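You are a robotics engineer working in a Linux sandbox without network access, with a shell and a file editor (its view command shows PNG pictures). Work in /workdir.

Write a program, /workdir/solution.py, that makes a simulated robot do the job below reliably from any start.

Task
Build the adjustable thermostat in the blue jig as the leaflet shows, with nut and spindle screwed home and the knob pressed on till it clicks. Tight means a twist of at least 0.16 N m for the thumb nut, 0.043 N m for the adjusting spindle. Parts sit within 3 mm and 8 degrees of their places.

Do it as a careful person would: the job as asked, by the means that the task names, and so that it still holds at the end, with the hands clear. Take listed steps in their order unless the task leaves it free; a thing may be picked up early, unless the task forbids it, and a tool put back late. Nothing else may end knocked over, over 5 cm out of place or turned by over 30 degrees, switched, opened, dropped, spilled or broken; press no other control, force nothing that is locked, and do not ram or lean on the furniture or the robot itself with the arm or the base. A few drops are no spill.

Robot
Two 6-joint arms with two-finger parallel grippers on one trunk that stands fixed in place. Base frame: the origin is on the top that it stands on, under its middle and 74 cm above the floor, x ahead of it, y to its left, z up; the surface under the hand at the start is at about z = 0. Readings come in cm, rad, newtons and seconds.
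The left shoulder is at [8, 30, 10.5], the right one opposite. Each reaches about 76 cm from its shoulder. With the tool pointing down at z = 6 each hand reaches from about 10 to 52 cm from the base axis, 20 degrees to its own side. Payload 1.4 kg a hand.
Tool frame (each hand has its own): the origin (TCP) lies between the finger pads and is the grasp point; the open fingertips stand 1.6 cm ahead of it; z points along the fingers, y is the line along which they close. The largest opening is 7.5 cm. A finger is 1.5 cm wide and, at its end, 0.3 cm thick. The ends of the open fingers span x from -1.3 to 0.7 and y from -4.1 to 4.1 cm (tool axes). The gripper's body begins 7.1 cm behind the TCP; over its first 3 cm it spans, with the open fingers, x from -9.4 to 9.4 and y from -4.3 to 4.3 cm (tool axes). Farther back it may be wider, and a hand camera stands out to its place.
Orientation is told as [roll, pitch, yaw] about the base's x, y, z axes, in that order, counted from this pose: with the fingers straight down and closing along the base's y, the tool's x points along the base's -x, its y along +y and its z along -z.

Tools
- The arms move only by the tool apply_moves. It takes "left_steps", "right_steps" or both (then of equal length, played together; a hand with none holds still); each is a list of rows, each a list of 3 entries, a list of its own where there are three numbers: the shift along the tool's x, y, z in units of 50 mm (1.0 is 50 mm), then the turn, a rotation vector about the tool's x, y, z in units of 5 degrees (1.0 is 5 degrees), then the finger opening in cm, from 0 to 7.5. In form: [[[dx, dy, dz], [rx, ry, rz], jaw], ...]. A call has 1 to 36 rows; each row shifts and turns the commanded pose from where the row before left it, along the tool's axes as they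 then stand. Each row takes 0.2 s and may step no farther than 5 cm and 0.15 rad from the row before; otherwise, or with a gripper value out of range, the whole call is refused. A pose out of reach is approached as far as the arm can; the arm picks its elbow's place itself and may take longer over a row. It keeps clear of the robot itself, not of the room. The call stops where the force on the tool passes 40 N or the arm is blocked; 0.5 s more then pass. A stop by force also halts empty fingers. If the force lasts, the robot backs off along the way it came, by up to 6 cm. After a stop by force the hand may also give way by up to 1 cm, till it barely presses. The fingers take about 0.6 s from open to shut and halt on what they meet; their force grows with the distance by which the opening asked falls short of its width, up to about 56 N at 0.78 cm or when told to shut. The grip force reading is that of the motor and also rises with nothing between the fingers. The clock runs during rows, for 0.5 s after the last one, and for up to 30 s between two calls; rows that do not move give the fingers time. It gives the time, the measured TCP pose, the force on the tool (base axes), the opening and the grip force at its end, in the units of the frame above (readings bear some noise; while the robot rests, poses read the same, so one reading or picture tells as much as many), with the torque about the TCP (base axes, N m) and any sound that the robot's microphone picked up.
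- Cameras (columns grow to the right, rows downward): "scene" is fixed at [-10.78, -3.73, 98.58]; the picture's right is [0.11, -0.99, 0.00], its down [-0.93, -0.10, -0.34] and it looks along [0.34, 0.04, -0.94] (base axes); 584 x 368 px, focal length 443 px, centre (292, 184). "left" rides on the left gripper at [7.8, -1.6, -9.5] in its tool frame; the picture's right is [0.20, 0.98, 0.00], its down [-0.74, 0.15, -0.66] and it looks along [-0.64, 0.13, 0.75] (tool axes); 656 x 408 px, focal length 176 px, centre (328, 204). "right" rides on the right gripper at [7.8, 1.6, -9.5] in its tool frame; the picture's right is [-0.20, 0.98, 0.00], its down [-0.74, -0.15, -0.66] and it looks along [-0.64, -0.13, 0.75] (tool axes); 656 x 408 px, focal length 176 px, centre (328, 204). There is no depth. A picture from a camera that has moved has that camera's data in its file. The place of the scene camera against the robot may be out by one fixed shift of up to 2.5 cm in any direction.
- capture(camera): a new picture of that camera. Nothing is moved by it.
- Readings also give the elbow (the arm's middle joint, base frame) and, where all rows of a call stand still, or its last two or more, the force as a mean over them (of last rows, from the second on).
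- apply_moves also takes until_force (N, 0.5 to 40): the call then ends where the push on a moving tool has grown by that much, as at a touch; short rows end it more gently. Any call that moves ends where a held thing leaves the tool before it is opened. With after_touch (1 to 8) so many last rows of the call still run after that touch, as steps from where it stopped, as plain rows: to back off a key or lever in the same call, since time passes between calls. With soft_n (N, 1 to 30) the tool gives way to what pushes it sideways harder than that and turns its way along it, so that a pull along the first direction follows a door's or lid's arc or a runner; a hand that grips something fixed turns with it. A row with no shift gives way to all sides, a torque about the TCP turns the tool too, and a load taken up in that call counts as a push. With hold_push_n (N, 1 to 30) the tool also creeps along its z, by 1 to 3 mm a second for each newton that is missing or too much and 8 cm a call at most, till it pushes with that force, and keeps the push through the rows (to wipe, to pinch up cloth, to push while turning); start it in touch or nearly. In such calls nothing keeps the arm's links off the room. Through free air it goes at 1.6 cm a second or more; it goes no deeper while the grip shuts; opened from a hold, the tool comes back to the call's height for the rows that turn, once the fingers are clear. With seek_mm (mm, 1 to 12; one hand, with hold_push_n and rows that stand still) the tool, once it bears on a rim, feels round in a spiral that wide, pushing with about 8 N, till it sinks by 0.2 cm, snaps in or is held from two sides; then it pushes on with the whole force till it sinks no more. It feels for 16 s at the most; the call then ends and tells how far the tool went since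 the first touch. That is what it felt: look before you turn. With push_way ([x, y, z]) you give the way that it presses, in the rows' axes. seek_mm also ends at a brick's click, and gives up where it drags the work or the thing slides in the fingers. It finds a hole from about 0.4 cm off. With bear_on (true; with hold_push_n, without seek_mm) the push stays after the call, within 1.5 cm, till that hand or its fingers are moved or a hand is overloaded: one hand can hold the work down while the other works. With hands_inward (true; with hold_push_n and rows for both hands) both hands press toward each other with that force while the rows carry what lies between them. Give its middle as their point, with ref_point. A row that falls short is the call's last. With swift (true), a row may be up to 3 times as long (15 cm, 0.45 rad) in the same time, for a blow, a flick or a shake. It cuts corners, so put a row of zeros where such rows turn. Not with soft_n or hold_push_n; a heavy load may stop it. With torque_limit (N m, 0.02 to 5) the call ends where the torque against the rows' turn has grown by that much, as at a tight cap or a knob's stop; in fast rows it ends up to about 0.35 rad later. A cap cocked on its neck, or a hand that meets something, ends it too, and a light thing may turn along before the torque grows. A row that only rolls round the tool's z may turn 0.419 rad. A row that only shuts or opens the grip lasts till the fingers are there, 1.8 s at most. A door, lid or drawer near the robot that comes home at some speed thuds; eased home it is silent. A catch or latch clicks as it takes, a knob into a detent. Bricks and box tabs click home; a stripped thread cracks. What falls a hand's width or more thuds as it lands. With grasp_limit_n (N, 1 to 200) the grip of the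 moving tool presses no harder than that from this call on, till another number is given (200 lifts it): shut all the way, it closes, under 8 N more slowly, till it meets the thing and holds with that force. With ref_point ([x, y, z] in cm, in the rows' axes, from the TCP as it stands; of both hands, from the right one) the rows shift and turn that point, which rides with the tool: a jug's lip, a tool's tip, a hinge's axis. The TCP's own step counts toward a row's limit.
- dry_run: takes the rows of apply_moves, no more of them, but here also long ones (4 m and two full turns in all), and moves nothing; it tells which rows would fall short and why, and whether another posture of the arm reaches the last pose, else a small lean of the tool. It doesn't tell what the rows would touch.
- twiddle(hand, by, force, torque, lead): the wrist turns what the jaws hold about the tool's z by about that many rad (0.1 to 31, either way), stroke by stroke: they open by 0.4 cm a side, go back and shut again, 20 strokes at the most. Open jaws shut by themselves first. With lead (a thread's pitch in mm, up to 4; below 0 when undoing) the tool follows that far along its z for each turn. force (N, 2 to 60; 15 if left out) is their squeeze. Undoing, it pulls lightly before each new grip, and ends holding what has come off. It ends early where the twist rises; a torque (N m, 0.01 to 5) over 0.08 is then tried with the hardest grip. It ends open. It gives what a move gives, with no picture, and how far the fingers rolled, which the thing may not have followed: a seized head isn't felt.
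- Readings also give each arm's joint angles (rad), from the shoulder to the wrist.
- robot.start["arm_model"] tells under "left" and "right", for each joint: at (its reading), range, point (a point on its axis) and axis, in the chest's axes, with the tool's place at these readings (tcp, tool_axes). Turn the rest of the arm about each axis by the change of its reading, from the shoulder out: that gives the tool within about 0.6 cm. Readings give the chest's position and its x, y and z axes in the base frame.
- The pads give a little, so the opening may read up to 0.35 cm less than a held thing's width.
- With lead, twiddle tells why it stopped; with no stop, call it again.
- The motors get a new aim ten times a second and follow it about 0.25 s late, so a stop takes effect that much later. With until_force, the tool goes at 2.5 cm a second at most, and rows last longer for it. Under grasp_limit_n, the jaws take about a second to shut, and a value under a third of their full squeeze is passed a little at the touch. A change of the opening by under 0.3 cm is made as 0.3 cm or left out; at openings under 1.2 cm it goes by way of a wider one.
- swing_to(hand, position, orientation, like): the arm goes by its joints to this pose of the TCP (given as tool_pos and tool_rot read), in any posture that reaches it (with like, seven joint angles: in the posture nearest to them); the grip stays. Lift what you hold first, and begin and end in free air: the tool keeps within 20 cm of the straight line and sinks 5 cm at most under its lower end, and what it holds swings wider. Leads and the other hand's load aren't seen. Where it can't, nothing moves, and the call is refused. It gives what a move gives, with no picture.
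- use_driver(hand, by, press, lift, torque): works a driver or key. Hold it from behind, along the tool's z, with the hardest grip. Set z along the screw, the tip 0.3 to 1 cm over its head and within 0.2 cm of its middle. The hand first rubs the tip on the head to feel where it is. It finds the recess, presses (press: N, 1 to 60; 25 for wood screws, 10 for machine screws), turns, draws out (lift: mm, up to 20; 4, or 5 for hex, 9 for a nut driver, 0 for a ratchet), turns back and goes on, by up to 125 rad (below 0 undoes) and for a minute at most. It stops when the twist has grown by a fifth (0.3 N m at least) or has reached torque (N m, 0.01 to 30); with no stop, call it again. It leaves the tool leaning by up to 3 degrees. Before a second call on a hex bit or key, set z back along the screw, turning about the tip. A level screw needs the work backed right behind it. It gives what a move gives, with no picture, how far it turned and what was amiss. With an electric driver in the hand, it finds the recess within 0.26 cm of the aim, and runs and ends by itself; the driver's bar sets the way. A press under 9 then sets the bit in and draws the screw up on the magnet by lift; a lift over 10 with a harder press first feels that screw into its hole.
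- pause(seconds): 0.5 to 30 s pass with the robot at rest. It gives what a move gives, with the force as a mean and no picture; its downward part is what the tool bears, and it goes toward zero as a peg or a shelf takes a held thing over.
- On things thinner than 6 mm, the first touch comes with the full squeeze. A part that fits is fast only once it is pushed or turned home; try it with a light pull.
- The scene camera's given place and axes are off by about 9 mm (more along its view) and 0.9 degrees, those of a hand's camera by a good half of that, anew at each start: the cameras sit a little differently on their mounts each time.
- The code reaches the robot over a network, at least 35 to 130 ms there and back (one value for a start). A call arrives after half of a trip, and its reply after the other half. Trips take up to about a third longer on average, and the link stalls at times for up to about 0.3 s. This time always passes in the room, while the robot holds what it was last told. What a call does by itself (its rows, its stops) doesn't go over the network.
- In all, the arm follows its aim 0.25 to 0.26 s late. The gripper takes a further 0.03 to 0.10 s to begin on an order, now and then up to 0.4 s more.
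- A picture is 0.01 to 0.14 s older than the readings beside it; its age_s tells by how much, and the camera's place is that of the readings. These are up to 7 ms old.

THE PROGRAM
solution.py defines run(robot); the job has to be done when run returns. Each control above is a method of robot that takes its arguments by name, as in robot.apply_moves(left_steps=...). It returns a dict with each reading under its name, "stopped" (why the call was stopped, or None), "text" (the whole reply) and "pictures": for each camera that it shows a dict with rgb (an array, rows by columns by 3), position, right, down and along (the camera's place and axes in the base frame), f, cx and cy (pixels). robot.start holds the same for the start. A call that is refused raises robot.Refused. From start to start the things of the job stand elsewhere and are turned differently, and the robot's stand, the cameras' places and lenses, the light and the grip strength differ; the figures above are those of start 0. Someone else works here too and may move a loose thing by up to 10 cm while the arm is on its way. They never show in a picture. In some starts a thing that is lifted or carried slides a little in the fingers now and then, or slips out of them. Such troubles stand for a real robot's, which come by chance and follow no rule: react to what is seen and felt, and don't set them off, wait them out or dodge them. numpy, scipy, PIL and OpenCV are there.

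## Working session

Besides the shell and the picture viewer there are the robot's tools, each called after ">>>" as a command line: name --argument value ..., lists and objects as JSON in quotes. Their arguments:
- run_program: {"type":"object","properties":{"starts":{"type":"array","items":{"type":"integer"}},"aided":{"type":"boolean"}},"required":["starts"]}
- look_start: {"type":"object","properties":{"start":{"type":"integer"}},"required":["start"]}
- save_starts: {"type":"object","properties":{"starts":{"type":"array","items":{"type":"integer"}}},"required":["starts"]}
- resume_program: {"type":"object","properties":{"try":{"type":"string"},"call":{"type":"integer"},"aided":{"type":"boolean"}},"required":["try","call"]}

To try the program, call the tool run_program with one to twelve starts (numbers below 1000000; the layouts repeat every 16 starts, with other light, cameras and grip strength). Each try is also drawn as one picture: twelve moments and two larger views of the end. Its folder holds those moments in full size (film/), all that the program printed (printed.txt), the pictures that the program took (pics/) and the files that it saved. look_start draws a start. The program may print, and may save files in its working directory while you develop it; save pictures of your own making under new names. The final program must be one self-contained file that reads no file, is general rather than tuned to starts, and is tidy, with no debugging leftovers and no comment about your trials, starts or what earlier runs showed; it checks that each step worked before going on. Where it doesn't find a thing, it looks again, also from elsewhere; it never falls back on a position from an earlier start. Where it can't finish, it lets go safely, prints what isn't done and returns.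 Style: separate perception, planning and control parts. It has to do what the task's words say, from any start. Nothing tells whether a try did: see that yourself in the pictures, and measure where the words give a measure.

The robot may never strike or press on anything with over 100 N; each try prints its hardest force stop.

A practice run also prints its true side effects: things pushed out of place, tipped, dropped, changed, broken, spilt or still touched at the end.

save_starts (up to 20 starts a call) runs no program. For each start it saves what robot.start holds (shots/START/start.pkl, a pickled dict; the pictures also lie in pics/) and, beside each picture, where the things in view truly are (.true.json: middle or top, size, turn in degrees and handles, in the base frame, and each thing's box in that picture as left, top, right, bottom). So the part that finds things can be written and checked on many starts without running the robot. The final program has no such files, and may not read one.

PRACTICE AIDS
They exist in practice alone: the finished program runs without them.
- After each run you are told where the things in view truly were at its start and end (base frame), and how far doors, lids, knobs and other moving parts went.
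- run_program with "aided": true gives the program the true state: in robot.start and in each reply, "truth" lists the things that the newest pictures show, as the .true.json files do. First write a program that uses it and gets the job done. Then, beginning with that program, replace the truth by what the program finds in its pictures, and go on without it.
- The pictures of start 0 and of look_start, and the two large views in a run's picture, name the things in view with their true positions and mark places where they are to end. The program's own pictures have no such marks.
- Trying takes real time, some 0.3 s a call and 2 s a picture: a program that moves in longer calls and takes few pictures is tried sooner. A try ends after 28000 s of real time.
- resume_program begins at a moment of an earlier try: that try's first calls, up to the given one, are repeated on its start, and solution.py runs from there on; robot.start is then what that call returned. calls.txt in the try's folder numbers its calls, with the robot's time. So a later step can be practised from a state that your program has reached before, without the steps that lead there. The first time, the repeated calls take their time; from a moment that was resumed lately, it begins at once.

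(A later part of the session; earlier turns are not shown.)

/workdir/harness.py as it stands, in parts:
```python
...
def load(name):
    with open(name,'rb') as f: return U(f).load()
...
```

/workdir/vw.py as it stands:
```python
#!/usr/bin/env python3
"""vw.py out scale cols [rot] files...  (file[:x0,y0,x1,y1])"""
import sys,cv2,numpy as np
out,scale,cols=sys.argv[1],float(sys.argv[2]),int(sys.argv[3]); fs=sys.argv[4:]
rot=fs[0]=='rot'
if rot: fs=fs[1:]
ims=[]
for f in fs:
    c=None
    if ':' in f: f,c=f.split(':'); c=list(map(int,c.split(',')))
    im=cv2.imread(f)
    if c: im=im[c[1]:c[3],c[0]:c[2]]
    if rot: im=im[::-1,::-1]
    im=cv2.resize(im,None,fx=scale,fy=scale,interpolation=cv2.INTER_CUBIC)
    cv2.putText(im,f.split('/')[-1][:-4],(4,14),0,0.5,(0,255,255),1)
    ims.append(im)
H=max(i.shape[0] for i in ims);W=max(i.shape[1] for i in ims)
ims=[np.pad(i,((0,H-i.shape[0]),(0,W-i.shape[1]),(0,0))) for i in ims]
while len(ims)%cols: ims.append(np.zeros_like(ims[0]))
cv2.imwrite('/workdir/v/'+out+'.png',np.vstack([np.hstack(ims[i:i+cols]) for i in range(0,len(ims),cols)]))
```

```bash
cd /workdir && python3 - <<'E'
from harness import *
D=load('runs/018_start5/data.pkl')
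tau=np.array([J.T@np.r_[np.array(F)/100,np.array(T)] for tag,S,q,lag,T,F,g,J in D]); lag=np.array([d[3] for d in D]); test=np.array(['test' in d[0] for d in D])
for j in range(6):
    for m in (test,~test):
        k=(tau[m,j]@lag[m,j])/(lag[m,j]@lag[m,j]); print(j,'k',round(k,1),'res',np.std(tau[m,j]-k*lag[m,j]).round(3),end=' | ')
    print()
for d,t in zip(D,tau):
    if 'test' in d[0]: print(d[0],(d[3][5]*1e3).round(),t[5].round(2),end='; ')
E
grep -i -e sound -e crack -e click runs/018_start5/calls.txt | head; ./vw.py o1 0.75 3 runs/018_start5/dbg/00{10,62,70,73,78,80}.jpg; ls runs/018_start5/dbg | tail -1; grep -n "look" runs/018_start5/log.txt | awk '/^[0-9]*:\[(1589|16[0-4])/' | cut -c1-150 | head -30
```

```text
0 k -12.6 res 0.234 | 0 k 3.3 res 0.262 | 
1 k 7.0 res 0.139 | 1 k 46.2 res 0.215 | 
2 k -85.5 res 0.392 | 2 k -83.2 res 0.215 | 
3 k 118.7 res 0.469 | 3 k 107.8 res 0.289 | 
4 k 5.2 res 0.097 | 4 k -13.7 res 0.119 | 
5 k -0.0 res 0.07 | 5 k 1.6 res 0.051 | 
test8 -17.0 -0.01; test8 -29.0 -0.12; test8 -50.0 0.03; test15 -33.0 -0.0; test15 -43.0 0.07; test15 -49.0 -0.03; test25 -33.0 -0.01; test25 -39.0 -0.03; test25 -20.0 -0.01; test40 -13.0 -0.15; test40 -42.0 0.09; test40 -58.0 0.21; test3 -20.0 -0.05; test3 -34.0 -0.06; test3 -20.0 -0.06; test6 -23.0 -0.02; test6 -28.0 -0.07; test6 -48.0 -0.04; test12 -23.0 -0.06; test12 -34.0 -0.1; test12 -51.0 0.0; test25 -31.0 0.01; test25 -34.0 0.04; test25 -48.0 0.03; 0124.pkl
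209:[1603 1006s]   look70 spind=0.87/142 jig=0.96/406 l[-0.1 -0.0 0.2|-0 1 -0] r[-0.0 -0.0 -0.0|0 0 -0] part [-0.0 0.0 -0.0|1 1 -1] sig [0.1 0.1 0.1|4
211:[1607 1024s]   look71 spind=0.87/135 jig=0.85/419 l[-0.1 -0.0 -0.2|-1 0 1] r[-0.1 -0.0 -0.0|0 0 0] part [-0.1 0.0 -0.1|-3 1 0] sig [0.1 0.2 0.2|6 
213:[1613 1066s]   look72 spind=0.80/132 jig=0.94/410 l[0.1 -0.4 -0.1|1 2 0] r[0.0 0.1 -0.0|-0 -0 -0] part [0.1 -0.0 0.1|6 -11 0] sig [0.2 0.2 0.2|7 5
216:[1620 1079s]   look73 spind=0.35/129 jig=0.97/388 l[-1.1 -0.1 -0.2|-3 1 1] r[0.0 0.0 0.1|0 -0 -0] part [-0.3 -0.1 -0.1|6 -8 -0] sig [0.2 0.3 0.2|1
222:[1629 1087s]   look74 spind=0.57/30 jig=0.86/322 l[-0.5 0.1 -0.3|-2 -0 1] part [-0.0 -0.0 -0.1|2 2 0] sig [0.2 0.3 0.2|10 8 0]
224:[1632 1089s]   look75 spind=0.50/30 jig=0.87/323 l[0.3 -0.1 0.1|-0 -1 -1] part [-0.0 0.0 -0.0|2 2 0] sig [0.2 0.3 0.2|9 8 0]
226:[1635 1090s]   look76 spind=0.53/34 jig=0.81/320 l[-0.3 -0.0 -0.0|-1 0 -0] part [-0.0 0.0 0.0|1 1 0] sig [0.2 0.3 0.2|9 7 0]
227:[1638 1102s]   look77 spind=0.57/54 jig=0.90/294 l[-1.2 -0.3 -0.1|-4 1 0] part [-0.0 -0.0 -0.0|2 1 -0] sig [0.2 0.3 0.1|8 7 0]
229:[1640 1103s]   look78 spind=0.59/49 jig=0.94/292 l[0.0 0.1 -0.1|-1 1 1] part [-0.0 0.0 -0.0|1 1 0] sig [0.2 0.2 0.1|7 7 0]
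232:[1644 1141s]   look79 spind=0.63/43 jig=0.91/298 l[-0.2 -0.4 0.2|-0 -2 -0] part [0.0 0.0 -0.0|8 -4 0] sig [0.3 0.3 0.7|13 14 10]
235:[1647 1161s]   look80 spind=0.53/64 jig=0.97/291 l[-0.9 -0.3 0.1|-3 1 1] part [-0.2 0.1 0.9|-8 -10 0] sig [0.3 0.3 0.3|9 10 10]
237:[1649 1162s]   look81 spind=0.52/65 jig=0.97/285 l[0.1 0.1 0.1|-1 -0 0] part [0.0 0.0 0.3|-3 -4 0] sig [0.3 0.2 0.2|8 9 10]
```

```bash
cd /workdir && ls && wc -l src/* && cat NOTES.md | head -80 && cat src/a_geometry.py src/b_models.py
```

```text
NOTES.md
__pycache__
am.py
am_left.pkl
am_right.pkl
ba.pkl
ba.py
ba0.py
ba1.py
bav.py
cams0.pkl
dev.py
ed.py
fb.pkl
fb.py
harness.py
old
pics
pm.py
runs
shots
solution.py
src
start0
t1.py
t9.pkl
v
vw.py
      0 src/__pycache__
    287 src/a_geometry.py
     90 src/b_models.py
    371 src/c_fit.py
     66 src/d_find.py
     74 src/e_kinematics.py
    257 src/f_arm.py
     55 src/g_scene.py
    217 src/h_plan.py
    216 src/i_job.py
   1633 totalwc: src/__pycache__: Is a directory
```

```bash
cd /workdir && cat src/c_fit.py src/d_find.py
```

```text
from b_models import *
# =============================================================================
# Perception: what is known, and how well
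# =============================================================================

def spread(shift, angle):
    """Covariance of a pose that is off by about so much along and about its axes."""
    return np.diag(np.r_[np.broadcast_to(shift, 3), np.broadcast_to(angle, 3)] ** 2)


class Frame:
    """A pose relative to a parent frame, and the solid that rides on it."""

    def __init__(self, local, parent=None, shape=None, name=""):
        self.local, self.parent, self.shape, self.name = np.array(local, float), parent, shape, name
        self.slots = None

    @property
    def world(self):
        return self.local if self.parent is None else self.parent.world @ self.local

    @property
    def place(self):
        return self.world[:3, 3]

    @property
    def middle(self):
        return carry(self.world, self.shape.middle)

    def chain(self):
        return [self] + (self.parent.chain() if self.parent else [])

    def put(self, world, parent=None):
        self.parent, self.local = parent, world if parent is None else inverse(parent.world) @ world

    def nudge(self, twist):
        self.local = self.local @ pose(twist[:3], twist[3:])


class Numbers:
    """Unknown numbers that are estimated along with the frames."""

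    def __init__(self, values):
        self.local, self.parent, self.slots = np.array(values, float), None, None

    def nudge(self, step):
        self.local = self.local + step


class Belief:
    """The joint Gaussian error of all frames and numbers (a Kalman filter)."""

    def __init__(self):
        self.members, self.covariance = [], np.zeros((0, 0))

    def reset(self, member, covariance, axes=None):
        """Forgets how the member was known; from now on it is as uncertain as given."""
        if member.slots is None:
            member.slots = len(self.covariance) + np.arange(len(covariance))
            self.covariance = np.pad(self.covariance, (0, len(covariance)))
            self.members.append(member)
        self.covariance[member.slots] = self.covariance[:, member.slots] = 0
        self.widen(member, covariance, axes)
        return member

    def widen(self, member, covariance, axes=None):
        """Adds uncertainty, given in the member's own axes or in others."""
        if axes is not None:
            into = np.kron(np.eye(2), member.world[:3, :3].T @ axes)
            covariance = into @ covariance @ into.T
        self.covariance[np.ix_(member.slots, member.slots)] += covariance

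    def mix(self, member, own_share, other, other_share):
        """The member's error becomes a linear blend of itself and another member's."""
        for matrix in (self.covariance, self.covariance.T):
            matrix[member.slots] = own_share * matrix[member.slots] + other_share @ matrix[other.slots]

    def of(self, member):
        return self.covariance[np.ix_(member.slots, member.slots)]

    def snapshot(self):
        return self.covariance.copy(), [(member.local, member.parent) for member in self.members]

    def restore(self, snapshot):
        self.covariance = np.pad(snapshot[0], (0, len(self.covariance) - len(snapshot[0])))
        for member, (local, parent) in zip(self.members, snapshot[1]):
            member.local, member.parent = local, parent


# =============================================================================
# Perception: pictures
# =============================================================================

HUES = ((0.17, 0.29, 0.54), (0.20, 0.48, 0.32), (0.51, 0.39, 0.10), (0.60, 0.27, 0.13), (0.66, 0.18, 0.16),
        (0.34, 0.335, 0.325))
TINTS = ("blue", "green", "brass", "copper", "red", "light", "dark", "black")
TINT_OF = {**{name: number for number, name in enumerate(TINTS)}, "white": 5, "steel": 5, "zinc": 5}
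LIGHT, DARK, BLACK = 5, 6, 7


def tint_maps(rgb):
    """How much each pixel looks like each of the tints, with the table as the measure of grey."""
    few = rgb[::4, ::4].reshape(-1, 3)
    plain = few[(np.ptp(few, axis=1) < 0.3 * few.max(1)) & (few.max(1) > 40) & (few.max(1) < 175)]
    table = np.median(plain, axis=0) if len(plain) > 50 else np.full(3, 85.0)
    balanced = cv2.GaussianBlur(rgb, (0, 0), 0.6) * (table.mean() / table).astype(np.float32)
    total = balanced.sum(2, keepdims=True)
    hue = (balanced + 3) / (total + 9)
    hues = np.float32(HUES)
    likeness = (2 * hue @ hues.T - (hues ** 2).sum(1)) / 0.006
    likeness = np.exp(likeness - likeness.max(2, keepdims=True))
    likeness /= likeness.sum(2, keepdims=True)
    brightness = total / np.float32(table.sum())
    light, black = np.clip((brightness - 1.25) / 0.5, 0, 1), np.clip((0.7 - brightness) / 0.25, 0, 1)
    grey = likeness[..., 5:]
    return np.concatenate([likeness[..., :5], grey * light, grey * (1 - light - black), grey * black], -1)


def camera_pose(picture):
    """Where the robot takes the picture's camera to be."""
    axes = np.transpose([picture["right"], picture["down"], picture["along"]])
    return pose(picture["position"], Rotation.from_matrix(axes).as_matrix())


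class View:
    """A picture and the frame of its camera (x right, y down, z along the view)."""

    def __init__(self, picture, camera):
        self.camera, self.focal = camera, picture["f"]
        self.centre = np.array([picture["cx"], picture["cy"]]) - 0.5
        self.rgb = picture["rgb"].astype(np.float32)
        self.size = np.array(self.rgb.shape[1::-1])

    def tints(self):
        return tint_maps(self.rgb)

    def project(self, points):
        local = carry(inverse(self.camera.world), points)
        return self.centre + self.focal * local[..., :2] / np.maximum(local[..., 2:], 1e-3), local[..., 2]

    def rays(self, pixels):
        flat = (np.asarray(pixels, float) - self.centre) / self.focal
        return unit(np.concatenate([flat, np.ones_like(flat[..., :1])], -1)) @ self.camera.world[:3, :3].T

    def onto_level(self, pixels, z):
        rays, eye = self.rays(pixels), self.camera.place
        return eye + rays * ((z - eye[2]) / np.minimum(rays[..., 2], -1e-3))[..., None]

    def holds(self, pixels, border=3):
        return ((pixels > border) & (pixels < self.size - 1 - border)).all(-1)

    def colours(self, pixels):
        """Interpolated colours along rows of pixels."""
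        if not pixels.size:
            return np.zeros(pixels.shape[:2] + (3,), np.float32)
        return cv2.remap(self.rgb, pixels.astype(np.float32), None, cv2.INTER_LINEAR, borderMode=cv2.BORDER_REPLICATE)


def first_hits(bodies, eye, rays):
    """Distance to the first body along each unit ray, the body's number and the piece's."""
    nearest, body_hit, piece_hit = np.full(len(rays), np.inf), np.full(len(rays), -1), np.full(len(rays), -1)
    for number, body in enumerate(bodies):
        towards = body.middle - eye
        beyond = towards @ towards - (body.shape.radius + 0.1) ** 2
        near = np.flatnonzero(rays @ towards > (np.sqrt(beyond) if beyond > 0 else -np.inf))
        if len(near):
            back = inverse(body.world)
            distance, piece = body.shape.cast(carry(back, eye), rays[near] @ back[:3, :3].T)
            closer = distance < nearest[near]
            hit = near[closer]
            nearest[hit], body_hit[hit], piece_hit[hit] = distance[closer], number, piece[closer]
    return nearest, body_hit, piece_hit


def paints_along(bodies, eye, rays):
    _, body, piece = first_hits(bodies, eye, rays)
    paints = [bodies[b].shape.pieces[p].paint if b >= 0 else "table" for b, p in zip(body, piece)]
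    return np.array(paints, dtype="U8")


# =============================================================================
# Perception: fitting solid models to pictures
# =============================================================================

EDGE_TRUST = 0.15     # neighbouring edge samples share their errors, so each counts for less
FINE_REACH = 1.3      # pixels within which the last step of a fit looks for an edge
TINT_REACH = 3.5      # farther off than this, edges are told apart by their tints


class Contour:
    """The visible edge samples of some bodies in one view."""

    def __init__(self, view, bodies, others=(), spacing=1.5):
        self.view, self.bodies = view, bodies
        eye = view.camera.place
        parts = [body.shape.contour(carry(inverse(body.world), eye)) for body in bodies]
        self.rows, self.outline = (np.concatenate([part[k] for part in parts]) for k in (0, 1))
        self.body = np.repeat(np.arange(len(bodies)), [len(part[0]) for part in parts])
        self.update()
        share = np.minimum(self.stretch * np.array([body.shape.step for body in bodies])[self.body] / spacing, 1)
        self._keep(view.holds(self.pixels) & (self.depth > 1.5) & (np.diff(np.floor(np.cumsum(share)), prepend=0) > 0))
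        everything = list(bodies) + [body for body in others if body not in bodies]
        beside = view.rays(self.pixels + 0.3 * self.normals * self.outline[:, None])
        self._keep(first_hits(everything, eye, beside)[0] > np.linalg.norm(self.points - eye, axis=1) - 0.1)
        self._rate(everything)

    def _keep(self, chosen):
        self.rows, self.body, self.outline = self.rows[chosen], self.body[chosen], self.outline[chosen]
        self.update()

    def update(self):
        """Projects the samples with the present poses."""
        poses = np.array([body.world for body in self.bodies])[self.body]
        turned = np.einsum("nij,nkj->nki", poses[:, :3, :3], self.rows.reshape(-1, 3, 3))
        self.points = turned[:, 0] + poses[:, :3, 3]
        self.pixels, self.depth = self.view.project(self.points)
        along = (self.view.project(self.points + 0.01 * turned[:, 1])[0] - self.pixels) * 100
        self.stretch = np.linalg.norm(along, axis=1)
        self.normals = unit(along[:, ::-1] * [1, -1])
        outward = self.view.project(self.points + 0.01 * turned[:, 2])[0] - self.pixels
        self.normals *= np.where((outward * self.normals).sum(1) < 0, -1, 1)[:, None]

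    def _rate(self, everything):
        """Notes for each sample how near the next edge lies and which paints it parts."""
        view, eye = self.view, self.view.camera.place
        self.crowd = np.full(len(self.pixels), 9.0)
        if len(self.pixels):
            pairs = cKDTree(self.pixels).query_pairs(3.0, output_type="ndarray")
            for i, j in (pairs.T, pairs.T[::-1]):
                offset = self.pixels[j] - self.pixels[i]
                across = np.abs((offset * self.normals[i]).sum(1))
                near = (across > 0.5) & ((offset ** 2).sum(1) - across ** 2 < 1.2)
                np.minimum.at(self.crowd, i[near], across[near])
        inner, outer = (paints_along(everything, eye, view.rays(self.pixels + side * self.normals))
                        for side in (-0.7, 0.7))
        self.clear = inner != outer
        self.inner, self.outer = (np.array([TINT_OF.get(paint, DARK) for paint in side], int) for side in (inner, outer))
        own_hand = np.array([body.shape in FINGERS for body in self.bodies])[self.body]
        self.on_finger = own_hand & self.clear
        self.usable = np.where(own_hand, self.clear, inner != "hand")

    def pixel_rates(self, frames):
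        """Pixels that each sample moves along its normal for each unit of each frame's twist."""
        view = self.view
        flat = (self.pixels - view.centre) / view.focal
        pull = np.c_[self.normals, -(self.normals * flat).sum(1)] * (view.focal / self.depth)[:, None]
        pull = pull @ view.camera.world[:3, :3].T
        rates, chains = np.zeros((len(pull), 6 * len(frames))), [body.chain() for body in self.bodies]
        for k, frame in enumerate(frames):
            sign = (np.array([frame in chain for chain in chains], float) - (frame in view.camera.chain()))[self.body]
            moved, t = np.flatnonzero(sign), frame.world
            both = np.c_[pull[moved] @ t[:3, :3], np.cross(self.points[moved] - t[:3, 3], pull[moved]) @ t[:3, :3]]
            rates[moved, 6 * k:6 * k + 6] = sign[moved, None] * both
        return rates

    def _line(self, chosen, steps):
        return self.pixels[chosen, None] + steps[None, :, None] * self.normals[chosen, None]

    def _sharp_edges(self, chosen, reach):
        """Offset along the normal to the likeliest change of colour, and its contrast."""
        steps = np.arange(-np.ceil(reach.max() * 2) - 3, np.ceil(reach.max() * 2) + 4) / 2
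        line, sideways = self._line(chosen, steps), self.normals[chosen, None, ::-1] * [1, -1]
        profile = sum(self.view.colours(line + k * sideways) for k in (-0.7, 0, 0.7)) / 3
        slope = np.linalg.norm(profile[:, 4:] + profile[:, 3:-1] - profile[:, 1:-3] - profile[:, :-4], axis=2) / 2
        steps = steps[2:-2]
        peaks = (slope[:, 1:-1] >= slope[:, :-2]) & (slope[:, 1:-1] > slope[:, 2:])
        merit = peaks * np.sqrt(slope[:, 1:-1]) * np.exp(-0.5 * (steps[1:-1] / (0.7 * reach[:, None])) ** 2)
        best, each = merit.argmax(1) + 1, np.arange(len(slope))
        before, top, after = slope[each, best - 1], slope[each, best], slope[each, best + 1]
        between = np.clip(0.5 * (before - after) / np.minimum(before - 2 * top + after, -1e-6), -1, 1)
        return steps[best] + 0.5 * between, top * (merit.max(1) > 0)

    def _tint_edges(self, chosen, reach):
        """Offset along the normal to the likeliest change from the inner tint to the outer one."""
        steps = np.arange(-int(reach.max()) - 3, int(reach.max()) + 4)
        x, y = np.clip(np.rint(self._line(chosen, steps)).astype(int), 0, self.view.size - 1).transpose(2, 0, 1)
        tints, finger = self.view.tints, self.on_finger[chosen, None]

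        def share_of(tint):
            tint = tint[chosen, None]
            shaded = (tint == DARK) & (self.inner[chosen, None] != BLACK)
            return tints[y, x, tint] + shaded * tints[y, x, BLACK]
        inner = share_of(self.inner)
        outer = np.where(finger, 1 - inner, share_of(self.outer))
        falls, rises = (p[:, :-5] + p[:, 1:-4] - p[:, 4:-1] - p[:, 5:] for p in (inner, -outer))
        change, steps = np.minimum(falls, rises + 0.5) / 2, steps[:-5] + 2.5
        best = (change * np.exp(-0.5 * (steps / (0.8 * reach[:, None])) ** 2)).argmax(1)
        top = np.maximum(change[np.arange(len(best)), best], 0)
        share = (np.abs(steps - steps[best, None]) < 3.5) * np.maximum(change - 0.5 * top[:, None], 0) + 1e-9
        return (share * steps).sum(1) / share.sum(1), 40 * top * (top > 0.3)

    def measure(self, reach):
        """Looks for each sample's edge within so many pixels."""
        self.reach = reach = np.broadcast_to(reach, len(self.pixels))
        self.offsets, self.contrast = np.zeros((2, len(self.pixels)))
        far = (reach > TINT_REACH) & ((self.inner != self.outer) | self.on_finger)
        for chosen, finder in ((reach <= TINT_REACH, self._sharp_edges), (far, self._tint_edges)):
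            chosen = np.flatnonzero(chosen & self.usable)
            if len(chosen):
                self.offsets[chosen], self.contrast[chosen] = finder(chosen, reach[chosen])

    def weights(self, misses):
        variance = np.where(self.clear, 0.25, 0.6) ** 2 + 18 / np.maximum(self.contrast, 0.1) ** 2
        variance += np.where(self.crowd < 2.6, np.where(self.clear, 0.35, 1.5), 0) ** 2 + (0.2 * (self.reach - 1.2)) ** 2
        return EDGE_TRUST * (self.contrast > 0) / variance / (1 + (misses / (0.45 * self.reach)) ** 2) ** 2

    def tally(self, body):
        """How many of the body's clear samples lie on an edge, and how many there are."""
        if body not in self.bodies:
            return np.zeros(2)
        own = (self.body == self.bodies.index(body)) & self.clear & self.usable
        return np.array([(own & (np.abs(self.offsets) < 0.8) & (self.contrast > 9)).sum(), own.sum()])


class Fit:
    """Moves the uncertain frames till the models' edges lie on those in the pictures.

    `sightings` are pairs (view, bodies); `others` only hide things.  With `only`, all
    other frames count as exact and the belief is left as it was."""

    def __init__(self, belief, sightings, others=(), only=None, widest=40.0):
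        chains = [frame for view, bodies in sightings for body in (view.camera, *bodies) for frame in body.chain()]
        self.frames = frames = only or [frame for frame in dict.fromkeys(chains) if frame.slots is not None]
        slots = np.concatenate([frame.slots for frame in frames])
        prior, starts = belief.covariance[np.ix_(slots, slots)], [frame.local for frame in frames]
        moved, cap, drift, fine_rounds = np.zeros(len(slots)), None, np.inf, 0
        while fine_rounds < 2:
            if drift > 1.0:
                self.contours, drift = [Contour(view, bodies, others) for view, bodies in sightings], 0.0
            rates = [contour.pixel_rates(frames) for contour in self.contours]
            reaches = [FINE_REACH + 2.5 * np.sqrt(np.maximum(((r @ prior) * r).sum(1), 0)) for r in rates]
            cap = min(widest, max(r.max(initial=0) for r in reaches)) if cap is None else 0.68 * cap
            cap = max(cap, FINE_REACH)
            fine_rounds += cap == FINE_REACH
            for contour, reach in zip(self.contours, reaches):
                contour.measure(np.minimum(reach, cap))
            step = np.zeros(len(slots))
            for _ in range(3):
                normal, right = np.zeros_like(prior), np.zeros(len(slots))
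                for contour, r in zip(self.contours, rates):
                    weighted = r.T * contour.weights(contour.offsets - r @ step)
                    normal, right = normal + weighted @ r, right + weighted @ contour.offsets
                gain = np.linalg.inv(np.eye(len(slots)) + normal @ prior)
                pull = gain @ (right + normal @ moved)
                step = prior @ pull - moved
            moved += step
            for k, (frame, start) in enumerate(zip(frames, starts)):
                frame.local = start
                frame.nudge(moved[6 * k:6 * k + 6])
            for contour in self.contours:
                contour.update()
            drift += max(np.abs(r @ step).max(initial=0) for r in rates)
        for contour in self.contours:
            contour.measure(1.5)
        self.moved = dict(zip(frames, moved.reshape(-1, 6)))
        if not only:
            links = belief.covariance[:, slots]
            for member in belief.members:
                if member not in frames:
                    member.nudge(links[member.slots] @ pull)
            shrunk = belief.covariance - links @ gain @ normal @ links.T
            belief.covariance = (shrunk + shrunk.T) / 2

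    def seen(self, *bodies):
        """How many clear edge samples of the bodies the pictures should show."""
        return sum(contour.tally(body)[1] for contour in self.contours for body in bodies)

    def match(self, *bodies):
        """The share of those that they do show."""
        return sum(contour.tally(body)[0] for contour in self.contours for body in bodies) / max(self.seen(*bodies), 1)
from c_fit import *
# =============================================================================
# Perception: finding things on the table
# =============================================================================

CELL = 0.25
CELLS = np.stack(np.meshgrid(np.arange(-6, 62, CELL), np.arange(-56, 56, CELL), indexing="ij"), -1)
SQUARE_ON = -np.pi / 2       # the yaw of something that faces the robot


def clear_of(view, solids):
    """Which pixels of the view none of the solids covers."""
    pixels = np.stack(np.meshgrid(np.arange(2, view.size[0], 4), np.arange(2, view.size[1], 4)), -1)
    hit = np.isfinite(first_hits(solids, view.camera.place, view.rays(pixels.reshape(-1, 2)))[0])
    covered = cv2.dilate(hit.reshape(pixels.shape[:2]).astype(np.uint8), np.ones((3, 3), np.uint8))
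    return cv2.resize(covered, tuple(view.size), interpolation=cv2.INTER_NEAREST) == 0


class Still(View):
    """A view that stays valid after its camera has moved on."""

    def __init__(self, view, robot_solids):
        self.__dict__.update(view.__dict__)
        self.camera = Frame(view.camera.world)
        self.solids = [Frame(solid.world, None, solid.shape) for solid in robot_solids]
        self.clear = clear_of(self, self.solids)

    def from_above(self, level, layers):
        """Picture layers laid out on a level plane, and the pixels per cm that each cell is seen with."""
        points = np.dstack([CELLS, np.full(CELLS.shape[:2], level)])
        pixels, depth = self.project(points)
        seen = self.holds(pixels) & (depth > 1)
        pixels = (pixels * seen[..., None]).astype(np.float32)
        seen &= cv2.remap(self.clear.astype(np.uint8), pixels, None, cv2.INTER_NEAREST) > 0
        sharpness = self.focal * np.sqrt((self.camera.place[2] - level) / np.maximum(depth, 1) ** 3)
        steepness = unit(self.camera.place - points)[..., 2]
        return cv2.remap(layers, pixels, None, cv2.INTER_LINEAR), seen * sharpness * (steepness > 0.4)


def tint_plan(stills, level):
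    """The tints of the table from above, and which cells were seen."""
    total, weights = 0, 0
    for still in stills:
        tints, sharpness = still.from_above(level, still.tints)
        total, weights = total + tints * sharpness[..., None] ** 4, weights + sharpness ** 4
    return (total / np.maximum(weights, 1e-6)[..., None]).astype(np.float32), weights > 0


def find_fixtures(stills):
    """Rough poses of the jig, the board and the rack: patches of their colour with bare table around."""
    tints, seen = tint_plan(stills, 1.2)
    seen, found = seen.astype(np.float32), {}

    def total(layer, size):
        return cv2.boxFilter(layer, -1, tuple(int(s / CELL) // 2 * 2 + 1 for s in size), normalize=False)
    for name, paint in (("jig", "blue"), ("board", "green"), ("rack", "green")):
        size = np.ptp(SHAPES[name].box, axis=0)[:2]
        colour, table = tints[..., TINT_OF[paint]], tints[..., DARK] + tints[..., BLACK]
        inside = total(colour, size) / (total(seen, size) + 0.15 * size.prod() / CELL ** 2)
        around = (total(table, size + 5) - total(table, size)) / (total(seen, size + 5) - total(seen, size) + 300)
        score = inside * around
        best = np.unravel_index(score.argmax(), score.shape)
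        if score[best] > 0.2:
            found[name] = pose((*CELLS[best], 0), SQUARE_ON)
            tints[(np.abs(CELLS - CELLS[best]) < size[::-1] / 2 + 2).all(-1), TINT_OF[paint]] = 0
    return found
```

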